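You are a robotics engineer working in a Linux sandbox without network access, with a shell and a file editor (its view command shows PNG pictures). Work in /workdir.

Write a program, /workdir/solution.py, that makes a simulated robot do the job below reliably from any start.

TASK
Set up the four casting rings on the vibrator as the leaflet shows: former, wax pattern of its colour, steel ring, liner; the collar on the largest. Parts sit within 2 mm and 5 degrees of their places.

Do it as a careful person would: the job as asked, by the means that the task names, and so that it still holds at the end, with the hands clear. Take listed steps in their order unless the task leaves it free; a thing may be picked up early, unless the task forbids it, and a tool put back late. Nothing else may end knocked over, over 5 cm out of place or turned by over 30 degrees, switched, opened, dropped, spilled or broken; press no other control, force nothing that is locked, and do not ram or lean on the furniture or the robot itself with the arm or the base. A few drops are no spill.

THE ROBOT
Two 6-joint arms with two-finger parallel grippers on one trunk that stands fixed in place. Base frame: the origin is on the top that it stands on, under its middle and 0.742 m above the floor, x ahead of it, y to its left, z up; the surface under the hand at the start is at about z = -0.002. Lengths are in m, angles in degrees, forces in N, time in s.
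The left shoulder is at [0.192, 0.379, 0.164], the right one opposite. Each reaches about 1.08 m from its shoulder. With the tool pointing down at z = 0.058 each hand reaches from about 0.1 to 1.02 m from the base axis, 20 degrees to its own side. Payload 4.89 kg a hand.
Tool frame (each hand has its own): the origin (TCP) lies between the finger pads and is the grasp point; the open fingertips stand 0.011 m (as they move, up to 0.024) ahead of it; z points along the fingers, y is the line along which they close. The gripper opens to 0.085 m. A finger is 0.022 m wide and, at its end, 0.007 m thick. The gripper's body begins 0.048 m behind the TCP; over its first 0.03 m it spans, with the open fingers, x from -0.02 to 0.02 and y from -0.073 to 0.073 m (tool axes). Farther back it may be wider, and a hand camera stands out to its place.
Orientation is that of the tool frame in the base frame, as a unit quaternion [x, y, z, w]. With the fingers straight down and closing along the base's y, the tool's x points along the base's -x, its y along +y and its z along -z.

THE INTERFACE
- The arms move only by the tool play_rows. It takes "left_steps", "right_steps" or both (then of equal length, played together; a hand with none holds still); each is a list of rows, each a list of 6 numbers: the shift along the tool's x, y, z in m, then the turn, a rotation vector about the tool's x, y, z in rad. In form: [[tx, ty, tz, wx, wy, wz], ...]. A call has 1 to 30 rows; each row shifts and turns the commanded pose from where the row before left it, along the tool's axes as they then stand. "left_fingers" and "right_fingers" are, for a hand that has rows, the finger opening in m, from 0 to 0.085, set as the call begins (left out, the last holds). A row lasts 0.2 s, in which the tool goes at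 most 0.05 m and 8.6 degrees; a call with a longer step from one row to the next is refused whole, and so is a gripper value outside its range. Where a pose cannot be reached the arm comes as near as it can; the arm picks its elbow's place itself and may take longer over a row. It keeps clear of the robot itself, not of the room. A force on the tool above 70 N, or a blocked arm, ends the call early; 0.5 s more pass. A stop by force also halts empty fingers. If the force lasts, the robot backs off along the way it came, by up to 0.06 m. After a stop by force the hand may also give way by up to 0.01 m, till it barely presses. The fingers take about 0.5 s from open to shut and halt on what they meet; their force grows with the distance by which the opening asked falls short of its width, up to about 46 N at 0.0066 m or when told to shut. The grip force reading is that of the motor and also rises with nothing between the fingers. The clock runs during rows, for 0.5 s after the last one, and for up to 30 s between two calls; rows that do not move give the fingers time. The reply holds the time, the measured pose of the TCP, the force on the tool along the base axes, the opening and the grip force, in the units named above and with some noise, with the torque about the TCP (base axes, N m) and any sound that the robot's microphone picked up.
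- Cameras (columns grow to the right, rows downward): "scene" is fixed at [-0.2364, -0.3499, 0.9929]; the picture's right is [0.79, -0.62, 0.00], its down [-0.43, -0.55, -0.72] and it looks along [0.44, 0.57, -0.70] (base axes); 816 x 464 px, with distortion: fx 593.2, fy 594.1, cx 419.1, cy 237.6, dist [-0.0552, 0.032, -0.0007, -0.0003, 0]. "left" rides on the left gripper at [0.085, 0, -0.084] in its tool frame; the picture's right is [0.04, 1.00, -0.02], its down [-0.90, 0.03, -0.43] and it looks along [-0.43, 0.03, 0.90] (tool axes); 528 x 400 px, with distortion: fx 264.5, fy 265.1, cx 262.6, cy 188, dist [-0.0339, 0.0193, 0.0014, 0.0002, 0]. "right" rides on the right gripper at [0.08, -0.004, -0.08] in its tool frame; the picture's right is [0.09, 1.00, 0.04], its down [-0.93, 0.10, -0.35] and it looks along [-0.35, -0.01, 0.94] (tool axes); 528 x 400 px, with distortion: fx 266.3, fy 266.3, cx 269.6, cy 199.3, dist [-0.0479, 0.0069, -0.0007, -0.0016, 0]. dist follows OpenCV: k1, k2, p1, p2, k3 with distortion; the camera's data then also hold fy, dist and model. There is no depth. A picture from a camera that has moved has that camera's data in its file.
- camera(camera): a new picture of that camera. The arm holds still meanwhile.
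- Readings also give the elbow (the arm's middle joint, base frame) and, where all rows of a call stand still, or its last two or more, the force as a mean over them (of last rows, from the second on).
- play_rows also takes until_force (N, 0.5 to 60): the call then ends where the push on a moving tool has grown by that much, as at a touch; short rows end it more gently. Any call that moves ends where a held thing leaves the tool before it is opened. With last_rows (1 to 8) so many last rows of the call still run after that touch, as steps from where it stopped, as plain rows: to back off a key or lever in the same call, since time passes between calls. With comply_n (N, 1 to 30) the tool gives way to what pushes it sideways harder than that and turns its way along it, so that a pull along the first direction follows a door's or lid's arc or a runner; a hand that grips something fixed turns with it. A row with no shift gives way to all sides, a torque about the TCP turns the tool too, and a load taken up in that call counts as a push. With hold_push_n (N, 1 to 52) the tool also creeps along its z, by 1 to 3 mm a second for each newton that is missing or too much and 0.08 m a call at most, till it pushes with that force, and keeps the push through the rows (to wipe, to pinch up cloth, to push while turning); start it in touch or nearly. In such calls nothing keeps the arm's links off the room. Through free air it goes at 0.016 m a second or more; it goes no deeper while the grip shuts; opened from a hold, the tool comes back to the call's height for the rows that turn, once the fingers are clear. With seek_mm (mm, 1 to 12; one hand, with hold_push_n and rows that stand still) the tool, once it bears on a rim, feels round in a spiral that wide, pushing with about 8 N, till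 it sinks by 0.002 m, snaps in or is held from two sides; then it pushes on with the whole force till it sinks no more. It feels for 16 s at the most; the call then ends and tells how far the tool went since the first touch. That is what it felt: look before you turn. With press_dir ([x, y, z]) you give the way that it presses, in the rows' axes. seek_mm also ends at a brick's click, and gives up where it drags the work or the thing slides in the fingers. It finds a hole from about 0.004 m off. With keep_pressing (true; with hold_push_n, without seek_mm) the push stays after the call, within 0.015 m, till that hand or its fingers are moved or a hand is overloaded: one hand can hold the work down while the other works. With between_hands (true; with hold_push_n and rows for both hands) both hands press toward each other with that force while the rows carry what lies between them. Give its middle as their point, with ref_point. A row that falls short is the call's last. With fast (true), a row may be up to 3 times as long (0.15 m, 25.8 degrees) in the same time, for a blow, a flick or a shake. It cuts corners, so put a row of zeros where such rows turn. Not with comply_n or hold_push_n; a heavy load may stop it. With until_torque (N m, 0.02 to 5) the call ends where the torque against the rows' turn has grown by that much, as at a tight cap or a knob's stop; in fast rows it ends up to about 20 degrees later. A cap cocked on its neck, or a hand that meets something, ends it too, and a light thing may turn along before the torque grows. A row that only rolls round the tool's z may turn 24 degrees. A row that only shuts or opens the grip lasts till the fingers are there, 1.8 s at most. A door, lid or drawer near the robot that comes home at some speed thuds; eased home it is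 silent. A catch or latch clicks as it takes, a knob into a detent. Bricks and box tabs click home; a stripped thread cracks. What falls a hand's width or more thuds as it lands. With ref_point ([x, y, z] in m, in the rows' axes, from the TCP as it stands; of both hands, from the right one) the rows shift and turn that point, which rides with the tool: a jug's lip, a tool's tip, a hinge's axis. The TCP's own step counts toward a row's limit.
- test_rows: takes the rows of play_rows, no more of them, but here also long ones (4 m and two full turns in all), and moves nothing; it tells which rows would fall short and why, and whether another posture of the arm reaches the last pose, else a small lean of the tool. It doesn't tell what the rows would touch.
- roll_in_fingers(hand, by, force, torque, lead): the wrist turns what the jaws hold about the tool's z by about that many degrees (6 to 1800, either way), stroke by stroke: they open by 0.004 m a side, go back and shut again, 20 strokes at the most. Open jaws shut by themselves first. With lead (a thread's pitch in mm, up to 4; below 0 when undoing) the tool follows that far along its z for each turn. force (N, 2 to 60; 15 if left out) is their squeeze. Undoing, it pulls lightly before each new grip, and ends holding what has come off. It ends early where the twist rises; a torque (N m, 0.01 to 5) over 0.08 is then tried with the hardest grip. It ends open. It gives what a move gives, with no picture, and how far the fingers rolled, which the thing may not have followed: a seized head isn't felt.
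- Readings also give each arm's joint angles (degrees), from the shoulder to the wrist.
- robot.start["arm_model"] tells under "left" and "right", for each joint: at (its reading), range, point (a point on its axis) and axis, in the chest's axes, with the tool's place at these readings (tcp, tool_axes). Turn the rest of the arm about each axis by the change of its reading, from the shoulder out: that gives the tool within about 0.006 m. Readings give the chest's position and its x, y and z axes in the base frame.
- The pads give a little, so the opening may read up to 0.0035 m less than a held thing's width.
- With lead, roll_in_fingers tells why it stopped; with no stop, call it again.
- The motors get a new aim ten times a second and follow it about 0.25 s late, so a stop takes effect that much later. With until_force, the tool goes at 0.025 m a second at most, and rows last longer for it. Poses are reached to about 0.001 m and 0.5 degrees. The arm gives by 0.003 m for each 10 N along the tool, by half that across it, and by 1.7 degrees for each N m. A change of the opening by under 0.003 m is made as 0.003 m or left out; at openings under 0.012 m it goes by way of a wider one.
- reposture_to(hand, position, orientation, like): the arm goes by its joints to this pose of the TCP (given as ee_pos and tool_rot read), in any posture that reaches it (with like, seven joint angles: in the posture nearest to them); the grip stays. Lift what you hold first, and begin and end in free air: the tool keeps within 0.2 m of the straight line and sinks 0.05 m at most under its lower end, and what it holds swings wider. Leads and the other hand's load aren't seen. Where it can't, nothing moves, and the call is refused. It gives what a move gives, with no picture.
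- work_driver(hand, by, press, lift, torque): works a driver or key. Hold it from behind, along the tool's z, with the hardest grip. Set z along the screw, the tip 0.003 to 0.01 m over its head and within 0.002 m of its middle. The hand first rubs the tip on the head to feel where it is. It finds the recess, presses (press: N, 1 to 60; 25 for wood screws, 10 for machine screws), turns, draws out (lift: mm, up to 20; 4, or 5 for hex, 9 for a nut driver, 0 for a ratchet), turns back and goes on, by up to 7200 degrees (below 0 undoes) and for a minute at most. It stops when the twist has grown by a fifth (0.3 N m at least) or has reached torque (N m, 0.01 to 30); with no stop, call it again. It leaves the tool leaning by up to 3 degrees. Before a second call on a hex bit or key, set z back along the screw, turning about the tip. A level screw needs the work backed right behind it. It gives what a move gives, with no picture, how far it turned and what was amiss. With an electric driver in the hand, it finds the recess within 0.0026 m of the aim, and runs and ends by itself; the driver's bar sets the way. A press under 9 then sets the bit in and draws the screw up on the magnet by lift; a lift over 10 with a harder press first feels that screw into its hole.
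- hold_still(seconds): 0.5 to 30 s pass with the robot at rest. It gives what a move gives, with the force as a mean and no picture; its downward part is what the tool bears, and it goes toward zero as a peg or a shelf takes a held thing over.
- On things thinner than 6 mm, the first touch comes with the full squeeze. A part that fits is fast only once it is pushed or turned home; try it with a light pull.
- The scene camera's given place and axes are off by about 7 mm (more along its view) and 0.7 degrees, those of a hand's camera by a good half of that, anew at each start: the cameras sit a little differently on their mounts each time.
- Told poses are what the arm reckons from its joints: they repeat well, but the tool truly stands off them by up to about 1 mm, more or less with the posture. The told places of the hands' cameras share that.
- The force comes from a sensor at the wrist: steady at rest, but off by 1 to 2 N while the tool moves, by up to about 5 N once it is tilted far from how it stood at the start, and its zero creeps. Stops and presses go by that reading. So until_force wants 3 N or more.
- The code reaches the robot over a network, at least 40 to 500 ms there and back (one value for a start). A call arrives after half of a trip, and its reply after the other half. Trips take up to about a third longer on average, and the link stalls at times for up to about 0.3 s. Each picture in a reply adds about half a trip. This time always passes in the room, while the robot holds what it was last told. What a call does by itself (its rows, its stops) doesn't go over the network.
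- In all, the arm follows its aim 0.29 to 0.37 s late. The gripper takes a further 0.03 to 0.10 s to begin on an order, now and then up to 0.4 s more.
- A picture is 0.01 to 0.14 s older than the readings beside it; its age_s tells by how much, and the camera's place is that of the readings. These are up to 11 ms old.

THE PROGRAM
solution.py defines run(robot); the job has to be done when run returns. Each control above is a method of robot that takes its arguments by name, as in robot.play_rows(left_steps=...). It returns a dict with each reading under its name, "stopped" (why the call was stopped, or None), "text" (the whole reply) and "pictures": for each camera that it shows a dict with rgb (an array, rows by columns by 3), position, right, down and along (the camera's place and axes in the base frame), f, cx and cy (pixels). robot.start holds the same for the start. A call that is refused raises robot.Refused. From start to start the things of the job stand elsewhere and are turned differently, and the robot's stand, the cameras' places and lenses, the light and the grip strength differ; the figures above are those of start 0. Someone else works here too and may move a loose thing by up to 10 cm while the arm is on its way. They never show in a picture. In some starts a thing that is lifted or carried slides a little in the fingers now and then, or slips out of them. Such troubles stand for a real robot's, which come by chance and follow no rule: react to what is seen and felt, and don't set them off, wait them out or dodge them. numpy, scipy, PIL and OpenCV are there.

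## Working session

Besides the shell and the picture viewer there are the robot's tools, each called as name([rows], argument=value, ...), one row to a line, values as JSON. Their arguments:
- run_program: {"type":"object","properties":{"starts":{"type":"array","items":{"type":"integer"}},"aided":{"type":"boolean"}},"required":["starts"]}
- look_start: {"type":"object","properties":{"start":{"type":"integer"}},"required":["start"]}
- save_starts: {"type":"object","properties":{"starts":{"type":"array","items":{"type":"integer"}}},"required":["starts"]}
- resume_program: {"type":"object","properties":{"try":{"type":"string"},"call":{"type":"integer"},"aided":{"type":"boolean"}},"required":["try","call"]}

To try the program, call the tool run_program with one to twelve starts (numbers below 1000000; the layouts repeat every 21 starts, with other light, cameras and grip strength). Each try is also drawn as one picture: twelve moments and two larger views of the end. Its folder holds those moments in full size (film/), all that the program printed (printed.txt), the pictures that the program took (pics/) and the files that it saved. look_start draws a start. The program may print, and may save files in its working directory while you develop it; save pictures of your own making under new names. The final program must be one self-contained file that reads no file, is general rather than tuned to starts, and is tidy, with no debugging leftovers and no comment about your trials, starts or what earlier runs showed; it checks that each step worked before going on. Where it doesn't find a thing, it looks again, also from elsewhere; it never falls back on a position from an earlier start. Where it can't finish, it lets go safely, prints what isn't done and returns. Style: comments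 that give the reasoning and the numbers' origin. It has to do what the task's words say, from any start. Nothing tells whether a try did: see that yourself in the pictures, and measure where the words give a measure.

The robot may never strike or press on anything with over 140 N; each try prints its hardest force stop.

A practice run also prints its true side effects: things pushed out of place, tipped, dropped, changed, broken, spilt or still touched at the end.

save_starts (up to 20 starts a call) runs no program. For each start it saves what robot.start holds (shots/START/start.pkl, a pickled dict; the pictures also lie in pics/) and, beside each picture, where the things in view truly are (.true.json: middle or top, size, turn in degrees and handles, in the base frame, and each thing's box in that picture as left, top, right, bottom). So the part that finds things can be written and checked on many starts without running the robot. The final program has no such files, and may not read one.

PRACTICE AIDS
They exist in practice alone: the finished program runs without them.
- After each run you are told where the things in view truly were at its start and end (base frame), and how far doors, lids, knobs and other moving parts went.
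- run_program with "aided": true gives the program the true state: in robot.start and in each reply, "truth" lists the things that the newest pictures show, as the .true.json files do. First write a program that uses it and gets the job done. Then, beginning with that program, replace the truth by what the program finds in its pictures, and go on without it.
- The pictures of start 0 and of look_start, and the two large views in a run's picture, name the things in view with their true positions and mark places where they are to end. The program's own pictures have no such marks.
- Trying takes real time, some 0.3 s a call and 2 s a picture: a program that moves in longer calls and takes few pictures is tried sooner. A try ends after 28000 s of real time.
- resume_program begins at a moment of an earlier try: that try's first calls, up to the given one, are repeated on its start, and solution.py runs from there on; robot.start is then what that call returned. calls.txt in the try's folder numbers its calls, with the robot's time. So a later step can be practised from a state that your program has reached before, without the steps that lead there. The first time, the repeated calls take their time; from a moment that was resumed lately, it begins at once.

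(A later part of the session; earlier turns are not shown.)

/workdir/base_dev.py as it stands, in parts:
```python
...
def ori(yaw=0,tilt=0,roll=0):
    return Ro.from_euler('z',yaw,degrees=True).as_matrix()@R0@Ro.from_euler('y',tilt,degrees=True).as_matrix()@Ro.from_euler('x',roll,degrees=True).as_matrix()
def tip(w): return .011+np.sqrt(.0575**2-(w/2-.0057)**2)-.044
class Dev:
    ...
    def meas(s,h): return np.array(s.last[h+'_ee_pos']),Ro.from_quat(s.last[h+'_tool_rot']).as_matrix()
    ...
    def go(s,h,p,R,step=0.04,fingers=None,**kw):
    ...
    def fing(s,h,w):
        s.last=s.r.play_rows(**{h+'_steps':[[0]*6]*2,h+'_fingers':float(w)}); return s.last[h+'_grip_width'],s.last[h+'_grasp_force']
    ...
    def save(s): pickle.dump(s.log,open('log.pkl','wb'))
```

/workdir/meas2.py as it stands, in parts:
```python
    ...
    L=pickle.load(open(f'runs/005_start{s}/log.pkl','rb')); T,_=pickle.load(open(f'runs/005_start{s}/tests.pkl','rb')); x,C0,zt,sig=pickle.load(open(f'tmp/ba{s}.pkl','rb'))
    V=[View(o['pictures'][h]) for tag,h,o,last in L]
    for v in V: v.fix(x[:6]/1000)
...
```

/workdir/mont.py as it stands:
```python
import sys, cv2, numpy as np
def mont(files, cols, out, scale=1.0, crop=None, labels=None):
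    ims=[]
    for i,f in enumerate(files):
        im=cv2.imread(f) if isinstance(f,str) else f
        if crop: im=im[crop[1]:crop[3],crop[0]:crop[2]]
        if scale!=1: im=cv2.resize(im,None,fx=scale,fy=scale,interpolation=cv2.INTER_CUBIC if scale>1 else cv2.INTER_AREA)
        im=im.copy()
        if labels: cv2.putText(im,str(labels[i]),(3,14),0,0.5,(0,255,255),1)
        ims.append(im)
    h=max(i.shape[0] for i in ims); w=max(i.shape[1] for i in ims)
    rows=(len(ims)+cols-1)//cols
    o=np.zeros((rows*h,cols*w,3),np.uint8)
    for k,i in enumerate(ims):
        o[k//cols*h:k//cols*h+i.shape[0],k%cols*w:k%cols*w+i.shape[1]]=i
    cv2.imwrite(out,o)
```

View /workdir/tmp/a.png

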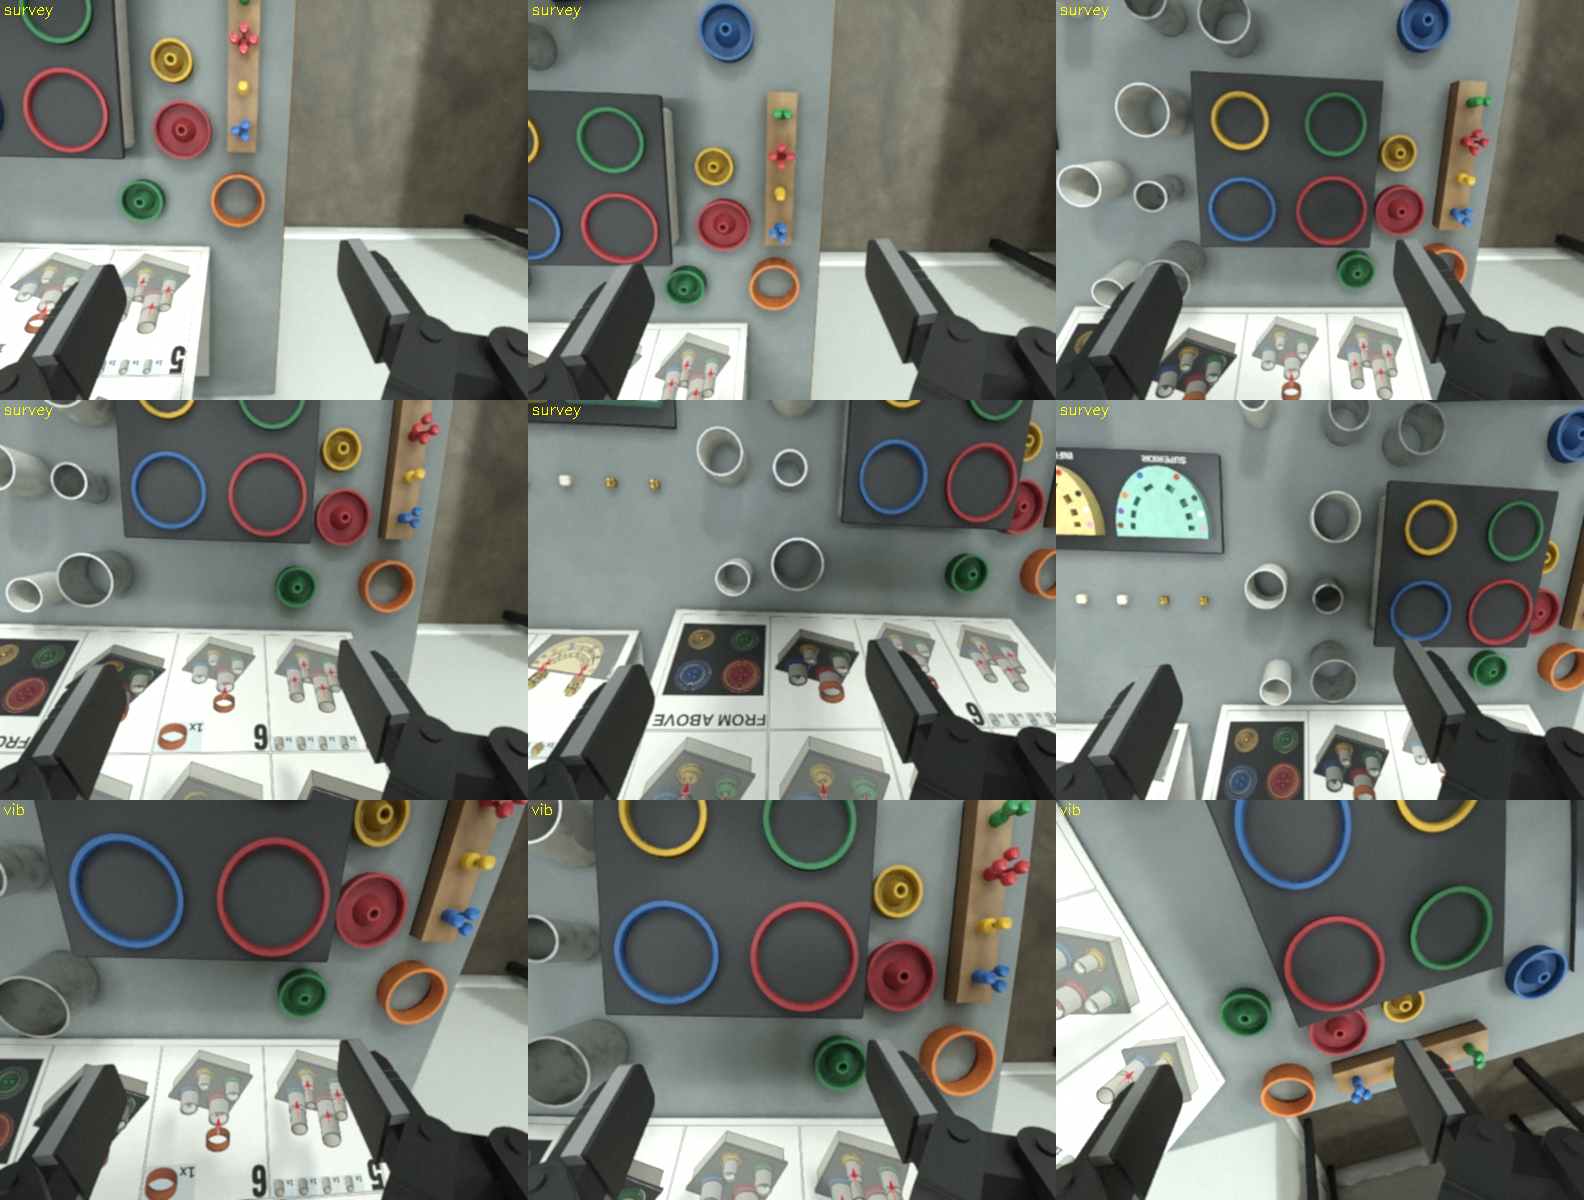

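```bash
cd /workdir && cat solution.py | tail -60; python meas2.py; python -c "
import pickle,numpy as np
np.set_printoptions(precision=4,suppress=True)
x,C,zt,sig=pickle.load(open('tmp/ba8.pkl','rb'))
print(x,zt,sig)
for k,v in C.items(): print(k,v)
"
```

```text
    def __init__(s,robot):
        s.r=robot; s.last=robot.start; s.log=[]; sys.stdout=open('out.txt','w',buffering=1)
    def meas(s,h): return np.array(s.last[h+'_ee_pos']),Ro.from_quat(s.last[h+'_tool_rot']).as_matrix()
    def rows(s,h,p,R,step=0.04,ang=8):
        p0,Ra=s.meas(h); p=np.array(p,float)
        rv=Ro.from_matrix(Ra.T@R).as_rotvec() if R is not None else np.zeros(3)
        n=int(max(1,np.ceil(np.linalg.norm(p-p0)/step),np.ceil(np.degrees(np.linalg.norm(rv))/ang)))
        out=[]
        for i in range(n):
            Ri=Ra@Ro.from_rotvec(rv*i/n).as_matrix()
            out.append(list(map(float,Ri.T@(p-p0)/n))+list(map(float,rv/n)))
        return out
    def go(s,h,p,R,step=0.04,fingers=None,**kw):
        rows=s.rows(h,p,R,step)
        if fingers is not None: kw[h+'_fingers']=float(fingers)
        for i in range(0,len(rows),30):
            s.last=s.r.play_rows(**{h+'_steps':rows[i:i+30]},**kw)
            if s.last['stopped']: break
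        pm,Rm=s.meas(h)
        print(h,'t',s.last['time'],'to',np.round(p,4),'err',np.round((pm-p)*1000,2),(s.last['stopped'] or '')[:60],s.last[h+'_force'],s.last[h+'_grip_width'],s.last[h+'_grasp_force'])
        return s.last
    def fing(s,h,w):
        s.last=s.r.play_rows(**{h+'_steps':[[0]*6]*2,h+'_fingers':float(w)}); return s.last[h+'_grip_width'],s.last[h+'_grasp_force']
    def pic(s,h,tag=''):
        o=s.r.camera(camera=h); s.log.append((tag,h,o,s.last)); return o
    def save(s): pickle.dump(s.log,open('log.pkl','wb'))
def run(robot):
    d=Dev(robot)
    T={t['name']:t for t in robot.start['truth']}
    s={.053:.985,.057:1.049,.050:.924}[T['large casting ring']['size'][2]]
    def pic(h,tag):
        d.last=robot.hold_still(seconds=0.5)
        o=d.pic(h,tag); print([(t['centre'],t['tilt']) for t in o['truth'] if t['name']==tag]); return o
    p=d.meas('right')[0]; d.go('right',[p[0],p[1],0.36],ori()); d.go('right',[0.40,-0.2,0.36],ori(0))
    p=d.meas('left')[0]; d.go('left',[p[0],p[1],0.33],ori()); d.go('left',[0.46,0.62,0.33],ori()); d.go('left',[0.46,0.62,0.15],ori())
    T.update({t['name']:t for t in d.pic('left')['truth']})
    d.go('left',[0.36,0.62,0.15],ori()); T.update({t['name']:t for t in d.pic('left')['truth']})
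    for n,yaw,w,depth in (('yellow wax pattern',0,.011,.022),('green wax pattern',-90,.011,.022) if s<.95 else ('green wax pattern',0,.019,.015),('blue wax pattern',0,.019,.015),('red wax pattern',-45,.021,.015) if s<1 else ('red wax pattern',0,.0265,.015),('orange overflow collar',0,.006,.012),('large ring liner',0,.0458,.012),('small ring liner',0,.033,.012),('large casting ring',0,.05,.015)):
        w*=s; yaw+=T['red wax pattern']['yaw']+90
        c=np.array(T[n]['centre']); z=T[n]['foot_top_z'][1]-depth*s+tip(w)
        if 'collar' in n: c+=ori(yaw)[:,1]*-.0258*s
        d.go('left',[c[0],c[1],0.14],ori(yaw),fingers=w+.012)
        d.go('left',[c[0],c[1],z+.03],ori(yaw)); pic('left',n)
        d.go('left',[c[0],c[1],z+.002],ori(yaw),step=.01)
        d.go('left',[c[0],c[1],z],None)
        pic('left',n)
        if 'wax' in n: plan=[(x,3) for x in (.6,.9,1.2,1.5,1.8,2.1,2.4)]
        elif 'collar' in n: plan=[(x,1) for x in (-1,0,1,2,3,5)]
        else: plan=[(x,1) for x in (.5,1,1.5,2,3,4)]
        for dd,rep in plan:
            a=max(0,w-dd/1000); d.fing('left',w+.008); out=[]
            for i in range(rep):
                d.fing('left',a+.0031); g,f=d.fing('left',a); out.append(f'{g*1000:.1f}/{f}')
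            print('GRIP',n[:14].ljust(14),round(w*1000,1),dd,' '.join(out))
        pic('left',n)
        d.go('left',[c[0],c[1],z+.03],ori(yaw),step=.005); o=pic('left',n); print('GRIP up',d.last['left_grip_width'],d.last['left_grasp_force'],[(t['centre'][2],t['tilt']) for t in o['truth'] if t['name']==n])
        o=d.go('left',[c[0],c[1],z],ori(yaw),step=.002,until_force=4)
        d.fing('left',w+.012); pic('left',n)
        d.go('left',[c[0],c[1],.14],ori(yaw))
    d.save()
8 red 12 [41.09 42.14 63.12] rmid-Ro 7.64 w 0.95 rms 0.32
8 blue 9 [ 40.6  -42.11  63.12] rmid-Ro 7.39 w 3.24 rms 0.21
8 green 7 [-40.22  41.62  63.35] rmid-Ro 7.39 w 3.34 rms 0.21
8 yellow 4 [-39.51 -42.46  63.28] rmid-Ro 8.31 w 0.95 rms 0.28
7 red 9 [40.49 42.43 62.89] rmid-Ro 7.33 w 3.05 rms 0.26
7 blue 11 [ 41.06 -41.74  62.72] rmid-Ro 7.33 w 3.15 rms 0.24
7 green 5 [-39.8   41.94  62.67] rmid-Ro 7.35 w 3.05 rms 0.23
7 yellow 6 [-39.14 -42.3   62.57] rmid-Ro 7.27 w 3.25 rms 0.22
[ 1.2666 -0.3926  1.4521  4.3353  0.5108  3.1183 -1.5825] -0.005923076923076924 0.9999999999999999
red rubber former [array([0.4084, 0.4645, 0.0096]), np.float64(0.029251681110984033), np.float64(0.003000000000000001)]
red rubber former cone [array([0.4082, 0.4645, 0.0128]), np.float64(0.003569991529696412), np.float64(0.001)]
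large casting ring [array([0.4486, 0.1942, 0.0508]), np.float64(0.02528689874221758), np.float64(0.0020000000000000005)]
large ring liner [array([0.2743, 0.208 , 0.0478]), np.float64(0.023269787787650462), np.float64(0.0017000000000000003)]
medium casting ring [array([0.2  , 0.294, 0.048]), np.float64(0.022099999999999998), 0.0018]
medium ring liner [array([0.3397, 0.1307, 0.0445]), np.float64(0.019880698037461165), 0.0015]
green rubber former [array([0.483 , 0.4071, 0.0096]), np.float64(0.02244229633084127), np.float64(0.003000000000000001)]
green rubber former cone [array([0.4829, 0.4069, 0.0128]), np.float64(0.003907024874966319), np.float64(0.001)]
small casting ring [array([0.179, 0.227, 0.045]), np.float64(0.0186), 0.0018]
small ring liner [array([0.4587, 0.127 , 0.0413]), np.float64(0.016531517526753085), np.float64(0.0015000000000000002)]
yellow rubber former [array([0.3381, 0.4635, 0.0098]), np.float64(0.01915614728902489), np.float64(0.003100000000000001)]
yellow rubber former cone [array([0.338 , 0.464 , 0.0134]), np.float64(0.003882516837515872), np.float64(0.001)]
mini casting ring [array([0.3568, 0.1946, 0.0412]), np.float64(0.015174075694369776), np.float64(0.0020000000000000005)]
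mini ring liner [array([0.1606, 0.1402, 0.0384]), np.float64(0.01321163328039635), 0.0015]
orange overflow collar [array([0.4915, 0.517 , 0.0171]), np.float64(0.028834549608069093), np.float64(0.003400000000000001)]
blue rubber former [array([0.2026, 0.4946, 0.0098]), np.float64(0.025854105375257848), np.float64(0.003000000000000001)]
blue rubber former cone [array([0.2027, 0.4945, 0.0133]), np.float64(0.0038589936657635712), np.float64(0.002300000000000001)]/workdir/meas2.py:16: RuntimeWarning: Mean of empty slice.
  w=min(np.arange(.001,.005,.0001),key=lambda w:np.mean([np.log(band(ob[0],ob[1],r-w/2,r+w/2,sig)[2]).mean() for ob in obs]))
numpy/_core/_methods.py:144: RuntimeWarning: invalid value encountered in scalar divide
  ret = ret.dtype.type(ret / rcount)
```

```bash
cd /workdir && cat base_dev.py > solution.py && cat >> solution.py <<'EOF'
def run(robot):
    d=Dev(robot); s=1.049; zt=-.006; h='left'
    def pic(tag):
        d.last=robot.hold_still(seconds=0.5)
        o=d.pic(h,tag); print('TRUTH',tag,d.last['left_force'],[(t['name'][:14],t['centre'][:2],t['foot_top_z'],t['tilt'],t['yaw']) for t in o['truth'] if t['name']==tag]); return o
    p=d.meas('right')[0]; d.go('right',[p[0],p[1],0.36],ori()); d.go('right',[0.40,-0.2,0.36],ori(0))
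    p=d.meas(h)[0]; d.go(h,[p[0],p[1],0.33],ori()); d.go(h,[0.42,0.62,0.33],ori()); d.go(h,[0.42,0.5,0.2],ori())
    seat=np.array([.338,.337])+Ro.from_euler('z',-7,degrees=True).as_matrix()[:2,:2]@[.0407*s,.0422*s]
    d.go('right',[seat[0],seat[1]-.23,0.30],ori(90,-30)); d.go('right',[seat[0],seat[1]-.20,0.14],ori(90,-45))
    for n,c,top,yaw,w,sq,depth,home,off in (
        ('red rubber former',(.4084,.4645),.0096,-70,.0614,.006,.009,zt+(.0585+.0148)*s,0),
        ('red wax pattern',(.330,.539),.040,-7,.0259*s,.0005,.015*s,zt+(.0585+.019+.032-.008)*s,0),
        ('large casting ring',(.4486,.1942),.0508,-90,.0525,.002,.015,zt+(.0585+.004+.054)*s,0),
        ('large ring liner',(.2743,.208),.0478,-70,.048,.0015,.006,zt+(.0585+.004+.051)*s,0),
        ('orange overflow collar',(.4915,.517),.0171,0,.0072,.001,.012,zt+(.0585+.004+.054+.017)*s,.0258*s)):
        R=ori(yaw); o=-R[:2,1]*off; c=np.array(c)+o; z=top-depth+tip(w)
        d.go(h,[*c,.2],R,fingers=w+.009)
        d.go(h,[*c,z+.03],R); pic(n)
        d.go(h,[*c,z+.002],R,step=.01); d.go(h,[*c,z],None)
        d.fing(h,w-sq+.0031); print(d.fing(h,w-sq)); pic(n)
        d.go(h,[*c,z+.03],R,step=.008); d.go(h,[*c,.21],R,step=.03); pic(n)
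        t=seat+o; z=home-depth+tip(w)
        ins={'former':.005,'pattern':.010,'ring':.045,'liner':.057,'collar':.006}[n.split()[-1]]
        d.go(h,[*t,.21],R,step=.03); d.go(h,[*t,z+ins+.012],R,step=.02); d.go(h,[*t,z+ins+.004],R,step=.004); pic(n); d.pic('right',n)
        r=d.go(h,[*t,z-.006],None,step=.003,until_force=4); print(r['stopped']); pic(n); d.pic('right',n)
        if 'liner' in n:
            d.last=robot.play_rows(left_steps=[[0]*6]*5,hold_push_n=5,seek_mm=2); print(d.last['text']); pic(n)
        else:
            r=d.go(h,[*t,z-.008],None,step=.001,until_force=4 if 'wax' in n else 15); print(r['stopped']); pic(n)
        d.fing(h,w+(.014 if 'collar' in n else .008)); print(d.last['text'][-200:]); pic(n); d.pic('right',n)
        d.go(h,[*t,z+.06],None,step=.01); pic(n); d.go(h,[*t,.21],R); d.pic('right',n)
        d.save()
EOF
```

```text
(no output)
```

run_program(starts=[8], aided=true)

```text
start 8: the program ran to its end; ended at 259 s after 187 calls; force stops 0; side effects: wj liner large was dropped, not set down; picture: runs/009_start8/film.png
truly, at the start (base frame, m): red rubber former middle [0.408, 0.465, 0.004], turned -97.0 degrees; red wax pattern middle [0.33, 0.539, 0.023], turned -97.0 degrees; large casting ring middle [0.449, 0.194, 0.023], turned -97.0 degrees; large ring liner middle [0.275, 0.208, 0.021], turned -96.0 degrees; blue wax pattern middle [0.414, 0.528, 0.023], turned -97.0 degrees; medium casting ring middle [0.2, 0.294, 0.021], turned -82.0 degrees; medium ring liner middle [0.34, 0.131, 0.019], turned -120.0 degrees; green rubber former middle [0.483, 0.407, 0.004], turned -85.0 degrees; small casting ring middle [0.179, 0.227, 0.019], turned -105.0 degrees; small ring liner middle [0.459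, 0.127, 0.018], turned -96.0 degrees; yellow rubber former middle [0.338, 0.464, 0.004], turned -102.0 degrees; yellow wax pattern middle [0.372, 0.534, 0.023], turned -97.0 degrees; mini casting ring middle [0.357, 0.195, 0.018], turned -123.0 degrees; mini ring liner middle [0.161, 0.14, 0.016], turned -128.0 degrees; orange overflow collar middle [0.492, 0.517, 0.006], turned 172.0 degrees; gold crown middle [0.356, 0.051, -0.002], turned -97.0 degrees
truly, at the end (base frame, m): red rubber former middle [0.386, 0.376, 0.065], turned -97.0 degrees; red wax pattern middle [0.386, 0.376, 0.083], turned -95.0 degrees; large casting ring middle [0.442, 0.194, 0.023], turned -99.0 degrees; large ring liner middle [0.275, 0.208, 0.021], turned -103.0 degrees; blue rubber former middle [0.202, 0.495, 0.004], turned -82.0 degrees; blue wax pattern middle [0.414, 0.528, 0.023], turned -97.0 degrees; medium casting ring middle [0.2, 0.294, 0.021], turned -82.0 degrees; medium ring liner middle [0.34, 0.131, 0.019], turned -120.0 degrees; green rubber former middle [0.483, 0.407, 0.004], turned -85.0 degrees; green wax pattern middle [0.289, 0.544, 0.023], turned -97.0 degrees; small casting ring middle [0.179, 0.227, 0.019], turned -105.0 degrees; small ring liner middle [0.459, 0.127, 0.018], turned -96.0 degrees; yellow rubber former middle [0.338, 0.464, 0.004], turned -102.0 degrees; yellow wax pattern middle [0.372, 0.534, 0.023], turned -97.0 degrees; mini casting ring middle [0.357, 0.195, 0.018], turned -123.0 degrees; mini ring liner middle [0.161, 0.14, 0.016], turned -128.0 degrees
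```

```bash
cd /workdir && cut -c1-220 runs/009_start8/out.txt | head -120
```

```text
right t 1.2 to [0.4738 0.0378 0.36  ] err [ 0.  -0.2 -0.2]  [0.0, 0.7, -0.4] 0.0852 0.1
right t 3.5 to [ 0.4  -0.2   0.36] err [ 0.1 -0.4  0.5]  [-0.5, 0.4, 0.5] 0.0852 0.0
left t 4.6 to [0.208  0.9174 0.33  ] err [-0.4  0.1  0.4]  [0.1, 0.0, 0.7] 0.0852 0.0
left t 7.5 to [0.42 0.62 0.33] err [ 0.1  0.  -1. ]  [0.6, 0.5, 0.1] 0.0852 0.1
left t 9.3 to [0.42 0.5  0.2 ] err [ 0.4  0.6 -0.5]  [-0.1, 0.1, 0.4] 0.0852 0.1
right t 12.6 to [0.3858 0.1457 0.3   ] err [-2.47 -0.23  0.5 ]  [-0.3, 0.2, -0.7] 0.0852 0.0
right t 14.5 to [0.3858 0.1757 0.14  ] err [-0.37  0.57  0.4 ]  [-1.4, 0.7, -1.9] 0.0852 0.0
left t 17.2 to [0.4084 0.4645 0.2   ] err [-0.5 -0.6 -0.5]  [0.5, 0.6, 0.0] 0.0704 0.1
left t 18.9 to [0.4084 0.4645 0.0494] err [-0.7   0.5   0.12]  [0.1, 0.2, 0.4] 0.0704 0.0
TRUTH red rubber former [0.1, -0.1, 0.3] [('red rubber for', [0.408, 0.465], [-0.006, 0.014], 0, -97.0)]
left t 22.1 to [0.4084 0.4645 0.0214] err [ 0.1  -0.9  -0.28]  [0.2, 0.0, 0.3] 0.0704 0.1
left t 23.1 to [0.4084 0.4645 0.0194] err [ 0.    1.1  -0.58]  [-0.3, 0.0, 0.3] 0.0704 0.0
(0.0564, 5.9)
TRUTH red rubber former [-0.3, -0.5, 2.3] [('red rubber for', [0.409, 0.465], [-0.006, 0.014], 0, -96.0)]
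left t 29.5 to [0.4084 0.4645 0.0494] err [0.4  0.2  0.02]  [-0.4, -0.2, -0.1] 0.0564 5.0
left t 31.6 to [0.4084 0.4645 0.21  ] err [-0.9 -1.2  0.1]  [0.5, 0.5, -0.3] 0.0564 5.5
TRUTH red rubber former [0.1, 0.5, -0.3] [('red rubber for', [0.408, 0.463], [0.184, 0.204], 0, -96.0)]
left t 34.9 to [0.3858 0.3757 0.21  ] err [ 0.03  0.07 -0.6 ]  [0.2, 0.4, 0.1] 0.0564 5.4
left t 37.0 to [0.3858 0.3757 0.0977] err [ 0.13  0.17 -0.27]  [0.3, 0.1, 0.3] 0.0564 5.5
left t 38.3 to [0.3858 0.3757 0.0897] err [0.23 0.17 0.73]  [0.2, -0.3, 0.6] 0.0564 5.8
TRUTH red rubber former [0.3, -0.3, 0.6] [('red rubber for', [0.386, 0.375], [0.065, 0.085], 0, -96.0)]
left t 42.3 to [0.3858 0.3757 0.0747] err [-0.27  0.07  6.23] stopped in row 6 (left hand): the force on the tool changed  [0.6, 0.2, 0.1] 0.0564 5.5
stopped in row 6 (left hand): the force on the tool changed by as much as was asked; the commanded pose now lies on the row's line, as far along as the tool got
TRUTH red rubber former [0.4, 0.2, 0.1] [('red rubber for', [0.386, 0.375], [0.056, 0.076], 0, -96.0)]
left t 46.9 to [0.3858 0.3757 0.0727] err [-0.07  0.17  7.33] stopped in row 9 (left hand): the force on the tool changed  [1.3, 0.4, 1.3] 0.0564 6.1
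stopped in row 9 (left hand): the force on the tool changed by as much as was asked; the commanded pose now lies on the row's line, as far along as the tool got
TRUTH red rubber former [1.2, 0.6, 1.2] [('red rubber for', [0.386, 0.375], [0.055, 0.076], 0, -96.0)]
elbow: [0.1921, -0.3079, 0.552]
left joints allow a turn about the tool's z of: [80.0, -260.0]
chest position: [-0.0002, 0.0001, 0.1639]
chest axes: [[1.0, 0.0, 0.0], [0.0, 1.0, 0.0], [0.0, 0.0, 1.0]]
TRUTH red rubber former [0.8, 0.4, 0.3] [('red rubber for', [0.386, 0.376], [0.055, 0.075], 0, -97.0)]
left t 54.4 to [0.3858 0.3757 0.1407] err [-0.57 -0.03  0.23]  [-0.1, 0.2, 0.2] 0.07 0.1
TRUTH red rubber former [-0.3, 0.2, 0.1] [('red rubber for', [0.386, 0.376], [0.055, 0.075], 0, -97.0)]
left t 57.3 to [0.3858 0.3757 0.21  ] err [ 0.33  0.17 -0.1 ]  [0.1, 0.0, 0.8] 0.07 0.0
left t 60.2 to [0.33  0.539 0.2  ] err [-0.5  0.1  0.4]  [0.2, 0.2, 0.4] 0.036 0.1
left t 61.9 to [0.33   0.539  0.0782] err [ 0.    0.1  -0.02]  [-0.2, 0.0, 1.1] 0.036 0.0
TRUTH red wax pattern [-0.2, 0.0, 1.3] [('red wax patter', [0.33, 0.539], [0.006, 0.04], 0, -97.0)]
left t 65.0 to [0.33   0.539  0.0502] err [ 0.6  -0.1  -0.42]  [-0.3, -0.2, 0.4] 0.036 0.0
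left t 66.1 to [0.33   0.539  0.0482] err [0.4  0.   0.38]  [-0.2, -0.1, 0.1] 0.036 0.0
(0.0272, 1.2)
TRUTH red wax pattern [0.0, 0.3, 0.2] [('red wax patter', [0.33, 0.54], [0.006, 0.04], 0, -97.0)]
left t 72.1 to [0.33   0.539  0.0782] err [ 0.4  -0.2  -0.12]  [0.1, -0.1, 0.6] 0.0272 1.0
left t 74.0 to [0.33  0.539 0.21 ] err [ 0.  -0.6  0.1]  [-0.2, 0.0, 0.2] 0.0272 0.9
TRUTH red wax pattern [-0.2, 0.2, 0.2] [('red wax patter', [0.331, 0.539], [0.168, 0.201], 0, -96.0)]
left t 77.9 to [0.3858 0.3757 0.21  ] err [-0.57 -0.03  0.3 ]  [0.0, 0.2, 0.3] 0.0272 0.7
left t 79.6 to [0.3858 0.3757 0.1307] err [0.33 0.67 0.3 ]  [0.1, 0.3, 0.3] 0.0272 1.6
left t 81.0 to [0.3858 0.3757 0.1227] err [ 0.13 -0.23 -0.7 ]  [0.2, -0.1, 0.5] 0.0272 0.5
TRUTH red wax pattern [0.1, -0.3, 0.6] [('red wax patter', [0.387, 0.376], [0.08, 0.114], 0, -96.0)]
left t 85.4 to [0.3858 0.3757 0.1027] err [ 0.23 -0.33  4.8 ] stopped in row 7 (left hand): the force on the tool changed  [-0.1, -0.5, -0.1] 0.0272 0.2
stopped in row 7 (left hand): the force on the tool changed by as much as was asked; the commanded pose now lies on the row's line, as far along as the tool got
TRUTH red wax pattern [0.1, -0.3, 0.1] [('red wax patter', [0.386, 0.376], [0.069, 0.102], 0, -96.0)]
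left t 89.9 to [0.3858 0.3757 0.1007] err [-0.07 -0.23  1.2 ] stopped in row 7 (left hand): the force on the tool changed  [0.4, -0.2, 1.1] 0.0272 0.6
stopped in row 7 (left hand): the force on the tool changed by as much as was asked; the commanded pose now lies on the row's line, as far along as the tool got
TRUTH red wax pattern [0.3, -0.1, 1.1] [('red wax patter', [0.386, 0.376], [0.067, 0.101], 0, -96.0)]
lbow: [0.1921, -0.3079, 0.552]
left joints allow a turn about the tool's z of: [150.0, -190.0]
chest position: [-0.0002, 0.0001, 0.1639]
chest axes: [[1.0, 0.0, 0.0], [0.0, 1.0, 0.0], [0.0, 0.0, 1.0]]
TRUTH red wax pattern [0.4, -0.2, 1.0] [('red wax patter', [0.386, 0.376], [0.066, 0.1], 0, -96.0)]
left t 97.4 to [0.3858 0.3757 0.1687] err [-0.47 -0.13 -0.4 ]  [0.4, 0.2, 0.4] 0.0352 0.1
TRUTH red wax pattern [0.6, 0.2, 0.5] [('red wax patter', [0.386, 0.376], [0.066, 0.1], 0, -96.0)]
left t 100.4 to [0.3858 0.3757 0.21  ] err [-0.47 -0.33  0.1 ]  [0.5, 0.1, 0.0] 0.0352 0.0
left t 103.9 to [0.4486 0.1942 0.2   ] err [-0.7 -1.  -0.8]  [0.5, -0.4, 0.1] 0.062 0.1
left t 105.4 to [0.4486 0.1942 0.0865] err [0.9 0.1 7. ]  [-3.6, 0.9, 20.0] 0.0628 2.6
TRUTH large casting ring [-3.6, 0.1, 19.9] [('large casting ', [0.449, 0.194], [-0.006, 0.051], 0, -97.0)]
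left t 108.7 to [0.4486 0.1942 0.0585] err [ 1.3  0.  12.8]  [-6.1, 3.5, 52.9] 0.0648 6.2
left t 110.4 to [0.4486 0.1942 0.0565] err [ 1.4 -0.1  5.3]  [-5.6, 4.1, 65.4] 0.066 6.1
(0.056, 7.6)
TRUTH large casting ring [-8.4, 3.3, 65.9] [('large casting ', [0.442, 0.194], [-0.006, 0.051], 0, -99.0)]
left t 121.4 to [0.4486 0.1942 0.0865] err [ 0.1  0.4 -9.8]  [-4.1, 8.0, 40.4] 0.0544 4.7
left t 123.3 to [0.4486 0.1942 0.21  ] err [ -3.3  -9.4 -14.4]  [0.4, -0.2, 0.2] 0.0512 0.0
TRUTH large casting ring [0.5, 0.0, 0.4] [('large casting ', [0.442, 0.194], [-0.006, 0.051], 0, -99.0)]
left t 127.2 to [0.3858 0.3757 0.21  ] err [-1.07 -0.43 -1.2 ]  [0.2, -0.5, 0.4] 0.0512 0.1
left t 128.5 to [0.3858 0.3757 0.1789] err [-0.17  0.27  0.89]  [-0.4, 0.4, 0.6] 0.0512 0.1
left t 130.0 to [0.3858 0.3757 0.1709] err [ 0.13  0.57 -0.01]  [0.1, -0.6, 0.2] 0.0512 0.1
TRUTH large casting ring [-0.1, -0.6, 0.4] [('large casting ', [0.442, 0.194], [-0.006, 0.051], 0, -99.0)]
left t 136.7 to [0.3858 0.3757 0.1159] err [ 0.33  0.27 -0.31]  [0.3, -0.3, 1.1] 0.0512 0.1
None
TRUTH large casting ring [0.4, -0.3, 1.1] [('large casting ', [0.442, 0.194], [-0.006, 0.051], 0, -99.0)]
left t 140.1 to [0.3858 0.3757 0.1139] err [ 0.43  0.37 -0.41]  [0.2, -0.4, 0.6] 0.0512 0.0
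None
TRUTH large casting ring [0.2, -0.4, 0.8] [('large casting ', [0.442, 0.194], [-0.006, 0.051], 0, -99.0)]
elbow: [0.1919, -0.3077, 0.552]
left joints allow a turn about the tool's z of: [60.0, -280.0]
chest position: [-0.0002, 0.0001, 0.1639]
chest axes: [[1.0, 0.0, 0.0], [0.0, 1.0, 0.0], [0.0, 0.0, 1.0]]
TRUTH large casting ring [0.2, -0.4, 0.8] [('large casting ', [0.442, 0.194], [-0.006, 0.051], 0, -99.0)]
left t 147.6 to [0.3858 0.3757 0.1819] err [-0.47 -0.23  0.19]  [0.3, -0.1, 0.9] 0.0612 0.1
TRUTH large casting ring [0.5, -0.2, 1.0] [('large casting ', [0.442, 0.194], [-0.006, 0.051], 0, -99.0)]
left t 150.3 to [0.3858 0.3757 0.21  ] err [-0.57  0.07  0.  ]  [0.1, -0.2, 0.2] 0.0612 0.0
left t 152.8 to [0.2743 0.208  0.2   ] err [-0.7  0.5  1.1]  [1.1, 0.8, 1.4] 0.0572 0.1
left t 154.3 to [0.2743 0.208  0.0933] err [0.5  0.   0.69]  [0.9, 0.0, 0.6] 0.0572 0.0
TRUTH large ring liner [0.7, 0.1, 0.5] [('large ring lin', [0.275, 0.208], [-0.006, 0.048], 0, -96.0)]
left t 157.4 to [0.2743 0.208  0.0653] err [ 0.1  -0.2  -0.51]  [0.7, 0.1, 0.6] 0.0572 0.0
left t 158.5 to [0.2743 0.208  0.0633] err [ 0.   -0.2   0.49]  [0.4, -0.2, 0.8] 0.0572 0.0
(0.048, 17.2)
TRUTH large ring liner [0.4, 0.0, 1.7] [('large ring lin', [0.275, 0.208], [-0.006, 0.048], 0, -96.0)]
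left t 164.7 to [0.2743 0.208  0.0933] err [-0.4  -0.2  -0.81]  [0.3, -0.2, 0.8] 0.048 16.3
left t 167.0 to [0.2743 0.208  0.21  ] err [ 0.2 -0.3  0.6] stopped in row 4 (left hand): the held thing left the tool;  [0.2, 0.0, 0.5] 0.0564 0.0
TRUTH large ring liner [0.3, -0.1, 0.5] [('large ring lin', [0.275, 0.208], [-0.006, 0.048], 0, -103.0)]
left t 170.9 to [0.3858 0.3757 0.21  ] err [ 0.13 -0.03  0.1 ]  [0.6, -0.7, 0.8] 0.0464 0.1
left t 172.0 to [0.3858 0.3757 0.1976] err [ 0.03 -0.43  0.13]  [0.6, 0.0, 1.2] 0.0464 0.0
left t 173.5 to [0.3858 0.3757 0.1896] err [ 0.23 -0.23  0.33]  [0.3, -0.4, 0.7] 0.0464 0.0
TRUTH large ring liner [0.3, -0.6, 0.6] [('large ring lin', [0.275, 0.208], [-0.006, 0.048], 0, -103.0)]
left t 181.0 to [0.3858 0.3757 0.1226] err [-0.77 -0.53  0.33]  [0.0, 0.1, 1.3] 0.0464 0.0
None
TRUTH large ring liner [0.0, 0.1, 1.1] [('large ring lin', [0.275, 0.208], [-0.006, 0.048], 0, -103.0)]
time: 204.4
left_ee_pos: [0.3854, 0.3773, 0.0906]
left_tool_rot: [0.575, 0.818, -0.003, -0.001]
left_force: [-0.7, -2.3, 6.6]
left_mean force: [0.32, -0.1, 5.03]
left_wrist_torque: [0.03, 0.11, 0.11]
left_grip_width: 0.0464
left_grasp_force: 0.7
left_joint angles: [-16.7, -14.6, 0.0, 142.7, 127.7, 89.9, -86.9]
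left_elbow: [-0.041, 0.3818, 0.5749]
right_ee_pos: [0.3853, 0.1762, 0.1404]
right_tool_rot: [-0.652, 0.653, 0.272, 0.271]
```

```bash
cd /workdir && cut -c1-200 runs/009_start8/out.txt | tail -n +128 | grep -v "^right_\|^chest\|elbow"; grep -n "held thing" runs/009_start8/*.txt | cut -c1-400
```

```text
left joints allow a turn about the tool's z of: [80.0, -260.0]
the left tool went since the first touch: [0.0002, 0.0014, -0.001]
TRUTH large ring liner [-1.6, -3.0, 5.8] [('large ring lin', [0.275, 0.208], [-0.006, 0.048], 0, -103.0)]
left joints allow a turn about the tool's z of: [80.0, -260.0]
TRUTH large ring liner [0.7, -0.2, 0.3] [('large ring lin', [0.275, 0.208], [-0.006, 0.048], 0, -103.0)]
left t 213.3 to [0.3858 0.3757 0.1886] err [-0.07  0.27 -1.57]  [0.9, -0.3, 0.4] 0.0564 0.0
TRUTH large ring liner [0.8, -0.3, 0.4] [('large ring lin', [0.275, 0.208], [-0.006, 0.048], 0, -103.0)]
left t 216.0 to [0.3858 0.3757 0.21  ] err [ 0.03 -0.53 -0.4 ]  [0.6, 0.0, 0.6] 0.0564 0.0
left t 219.1 to [0.4915 0.4899 0.2   ] err [-0.3   0.96  0.6 ]  [0.6, -0.6, 0.7] 0.0164 0.0
left t 220.8 to [0.4915 0.4899 0.0596] err [ 0.6  -0.54 -0.26]  [0.1, 0.4, 0.7] 0.0164 0.1
TRUTH orange overflow collar [0.3, 0.5, 0.8] []
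left t 224.0 to [0.4915 0.4899 0.0316] err [-0.1   0.56 -0.16]  [0.9, -0.2, 0.7] 0.0164 0.1
left t 225.1 to [0.4915 0.4899 0.0296] err [-0.1   0.46 -0.16]  [0.2, -0.7, 0.8] 0.0164 0.1
(0.0072, 0.0)
TRUTH orange overflow collar [0.6, -1.2, 0.9] []
left t 231.8 to [0.4915 0.4899 0.0596] err [-0.1  -0.44  0.24]  [0.6, -0.3, 0.6] 0.0072 0.1
left t 233.9 to [0.4915 0.4899 0.21  ] err [ 0.1  -0.64 -0.2 ]  [0.2, -0.1, 0.6] 0.0072 0.0
TRUTH orange overflow collar [0.5, 0.1, 0.5] []
left t 237.6 to [0.3858 0.3487 0.21  ] err [-0.97  0.63 -0.4 ]  [0.6, 0.3, 0.6] 0.0072 0.0
left t 239.1 to [0.3858 0.3487 0.1645] err [ 0.13 -0.67  0.5 ]  [0.6, -0.4, 0.5] 0.0072 0.0
left t 240.6 to [0.3858 0.3487 0.1565] err [0.73 0.23 0.5 ]  [0.6, -0.4, 0.9] 0.0072 0.1
TRUTH orange overflow collar [0.5, -0.3, 1.2] []
left t 244.8 to [0.3858 0.3487 0.1405] err [-0.37  0.73  0.2 ]  [0.2, 0.1, 0.7] 0.0072 0.1
None
TRUTH orange overflow collar [0.4, 0.1, 0.6] []
left t 248.3 to [0.3858 0.3487 0.1385] err [0.83 0.13 0.5 ]  [0.1, -0.4, 0.5] 0.0072 0.0
None
TRUTH orange overflow collar [-0.1, -0.2, 0.4] []
lbow: [0.1919, -0.3077, 0.552]
left joints allow a turn about the tool's z of: [160.0, -180.0]
TRUTH orange overflow collar [0.0, -0.1, 0.7] []
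left t 255.7 to [0.3858 0.3487 0.2065] err [ 0.43  0.53 -0.5 ]  [0.6, 0.1, 0.2] 0.0212 0.1
TRUTH orange overflow collar [0.6, 0.1, 0.3] []
left t 258.5 to [0.3858 0.3487 0.21  ] err [-0.27 -0.27  0.6 ]  [0.2, -0.9, 0.1] 0.0212 0.1
runs/009_start8/out.txt:100:left t 167.0 to [0.2743 0.208  0.21  ] err [ 0.2 -0.3  0.6] stopped in row 4 (left hand): the held thing left the tool;  [0.2, 0.0, 0.5] 0.0564 0.0
```

View /workdir/runs/009_start8/film.png

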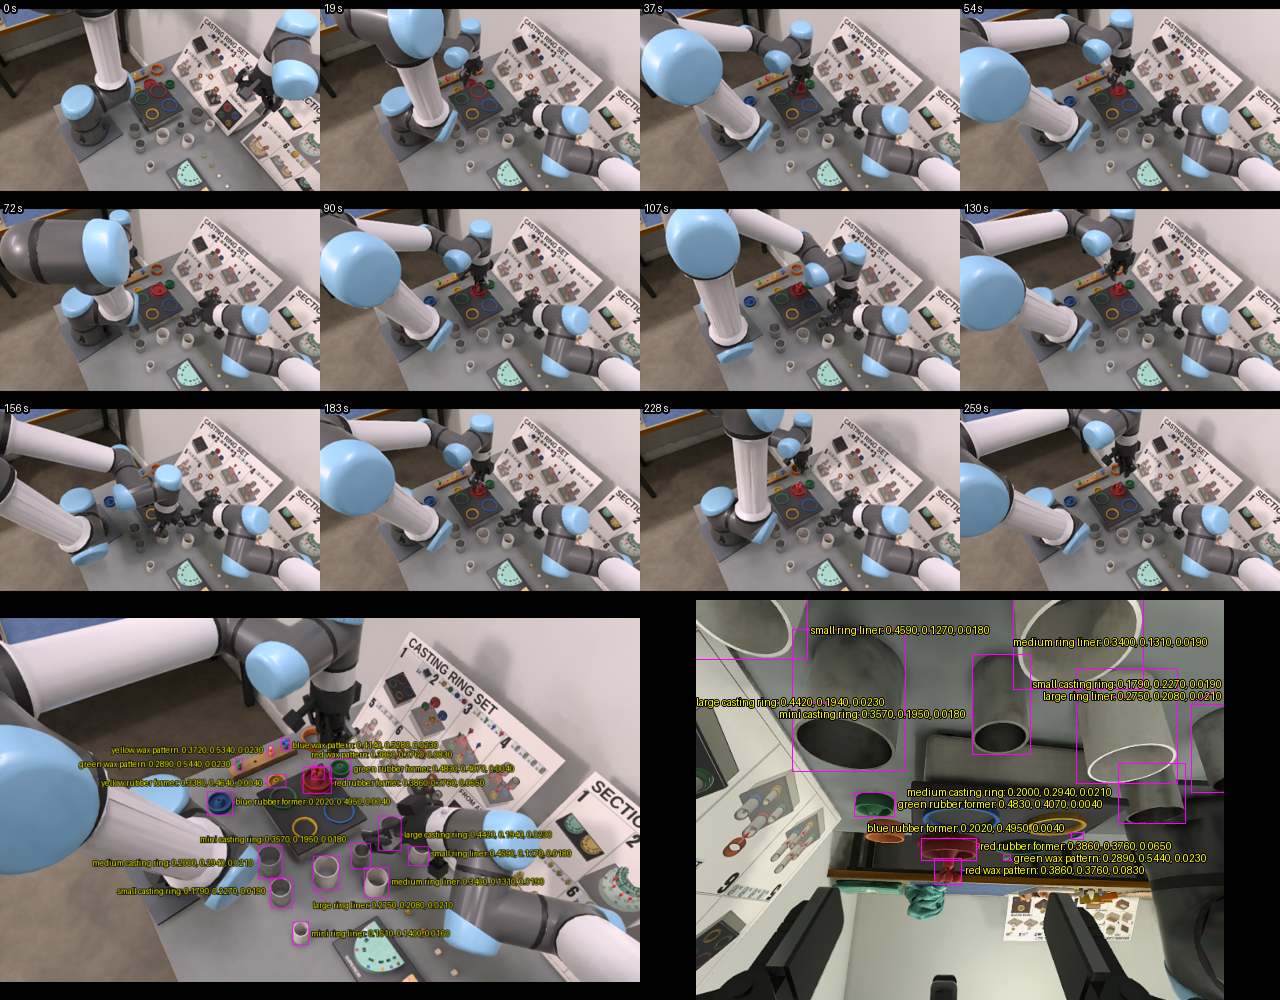

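```bash
cd /workdir && python - <<'EOF'
import pickle,numpy as np
from mont import *
L=pickle.load(open('runs/009_start8/log.pkl','rb'))
sel=[(i,l) for i,l in enumerate(L) if l[1]=='left' and ('collar' in l[0] or 'wax' in l[0] or 'former' in l[0])]
sel=[s for k,s in enumerate(sel) if k%8 in(0,2,3,7)]
mont([np.ascontiguousarray(l[2]['pictures']['left']['rgb'][...,::-1]) for i,l in sel],4,'tmp/a.png',crop=(110,20,410,300),scale=1.3,labels=[i for i,l in sel])
s=open('solution.py').read()
s=s.replace("    d.go('right',[seat[0],seat[1]-.23,0.30],ori(90,-30)); d.go('right',[seat[0],seat[1]-.20,0.14],ori(90,-45))\n","""    def near(): d.go('right',[seat[0],seat[1]-.17,0.17],ori(90,-50))
    def away(): d.go('right',[seat[0],seat[1]-.42,0.22],ori(90,-50))
    d.go('right',[seat[0],seat[1]-.42,0.30],ori(90,-30))
""")
s=s.replace("d.go(h,[*t,.21],R,step=.03); d.go","d.go(h,[*t,.21],R,step=.03); near(); d.go").replace("        d.save()","        away(); d.save()")
s=s.replace(".0171,0,.0072,.001,",".0171,0,.0072,.002,")
s=s.replace("d.go(h,[*c,.21],R,step=.03); pic(n)","""r=d.go(h,[*c,.21],R,step=.03); pic(n)
        if r['stopped']:
            print(r['text']); d.go(h,[*c,z+.03],R,fingers=w+.012); d.go(h,[*c,z],R,step=.01); d.fing(h,w-sq); d.go(h,[*c,.21],R,step=.01)""")
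open('solution.py','w').write(s)
EOF
```

```text
(no output)
```

View /workdir/tmp/a.png

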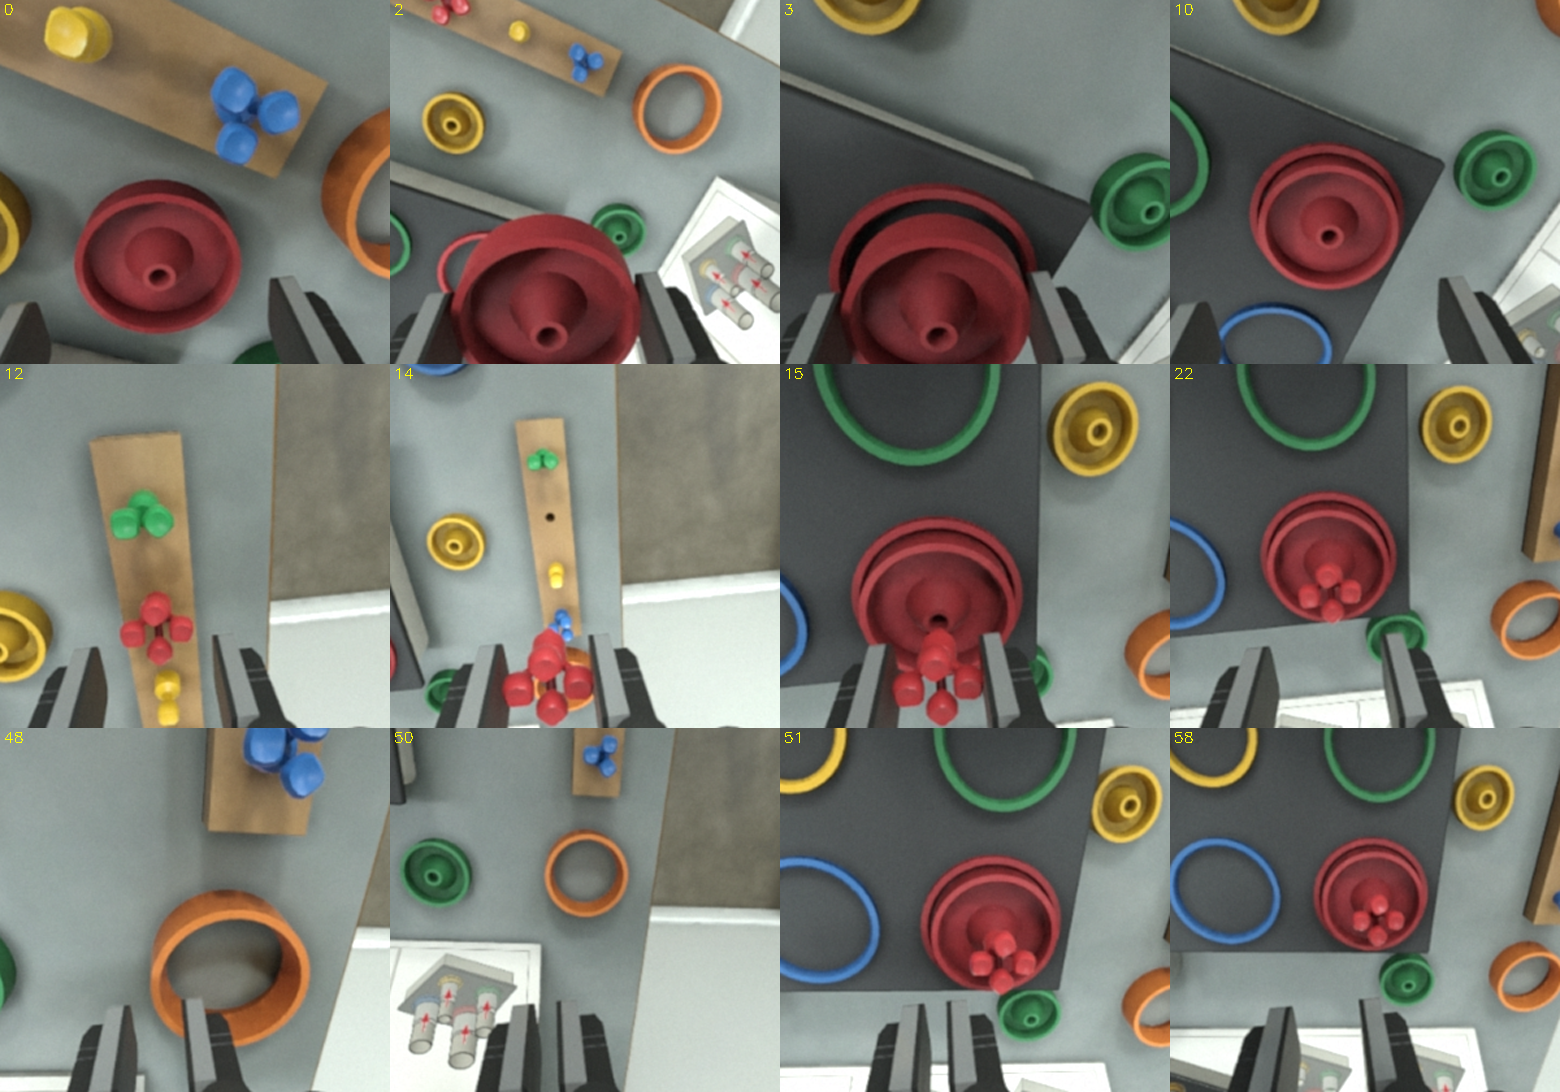

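run_program(starts=[8], aided=true)

```text
start 8: the program ran to its end; ended at 269 s after 196 calls; force stops 0; side effects: none; picture: runs/010_start8/film.png
truly, at the start (base frame, m): red rubber former middle [0.408, 0.465, 0.004], turned -97.0 degrees; red wax pattern middle [0.33, 0.539, 0.023], turned -97.0 degrees; large casting ring middle [0.449, 0.194, 0.023], turned -97.0 degrees; large ring liner middle [0.275, 0.208, 0.021], turned -96.0 degrees; blue wax pattern middle [0.414, 0.528, 0.023], turned -97.0 degrees; medium casting ring middle [0.2, 0.294, 0.021], turned -82.0 degrees; medium ring liner middle [0.34, 0.131, 0.019], turned -120.0 degrees; green rubber former middle [0.483, 0.407, 0.004], turned -85.0 degrees; small casting ring middle [0.179, 0.227, 0.019], turned -105.0 degrees; small ring liner middle [0.459, 0.127, 0.018], turned -96.0 degrees; yellow rubber former middle [0.338, 0.464, 0.004], turned -102.0 degrees; yellow wax pattern middle [0.372, 0.534, 0.023], turned -97.0 degrees; mini casting ring middle [0.357, 0.195, 0.018], turned -123.0 degrees; mini ring liner middle [0.161, 0.14, 0.016], turned -128.0 degrees; orange overflow collar middle [0.492, 0.517, 0.006], turned 172.0 degrees; gold crown middle [0.356, 0.051, -0.002], turned -97.0 degrees
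truly, at the end (base frame, m): red rubber former middle [0.386, 0.376, 0.065], turned -99.0 degrees; red wax pattern middle [0.386, 0.376, 0.083], turned -101.0 degrees; large casting ring middle [0.386, 0.376, 0.09], turned -95.0 degrees; large ring liner middle [0.386, 0.375, 0.088], turned -96.0 degrees; blue rubber former middle [0.202, 0.495, 0.004], turned -82.0 degrees; blue wax pattern middle [0.414, 0.528, 0.023], turned -97.0 degrees; medium casting ring middle [0.2, 0.294, 0.021], turned -82.0 degrees; medium ring liner middle [0.34, 0.131, 0.019], turned -120.0 degrees; green rubber former middle [0.483, 0.407, 0.004], turned -85.0 degrees; green wax pattern middle [0.289, 0.544, 0.023], turned -97.0 degrees; small casting ring middle [0.179, 0.227, 0.019], turned -105.0 degrees; small ring liner middle [0.459, 0.127, 0.018], turned -96.0 degrees; yellow rubber former middle [0.338, 0.464, 0.004], turned -102.0 degrees; yellow wax pattern middle [0.372, 0.534, 0.023], turned -97.0 degrees; mini casting ring middle [0.357, 0.195, 0.018], turned -123.0 degrees; mini ring liner middle [0.161, 0.14, 0.016], turned -128.0 degrees
```

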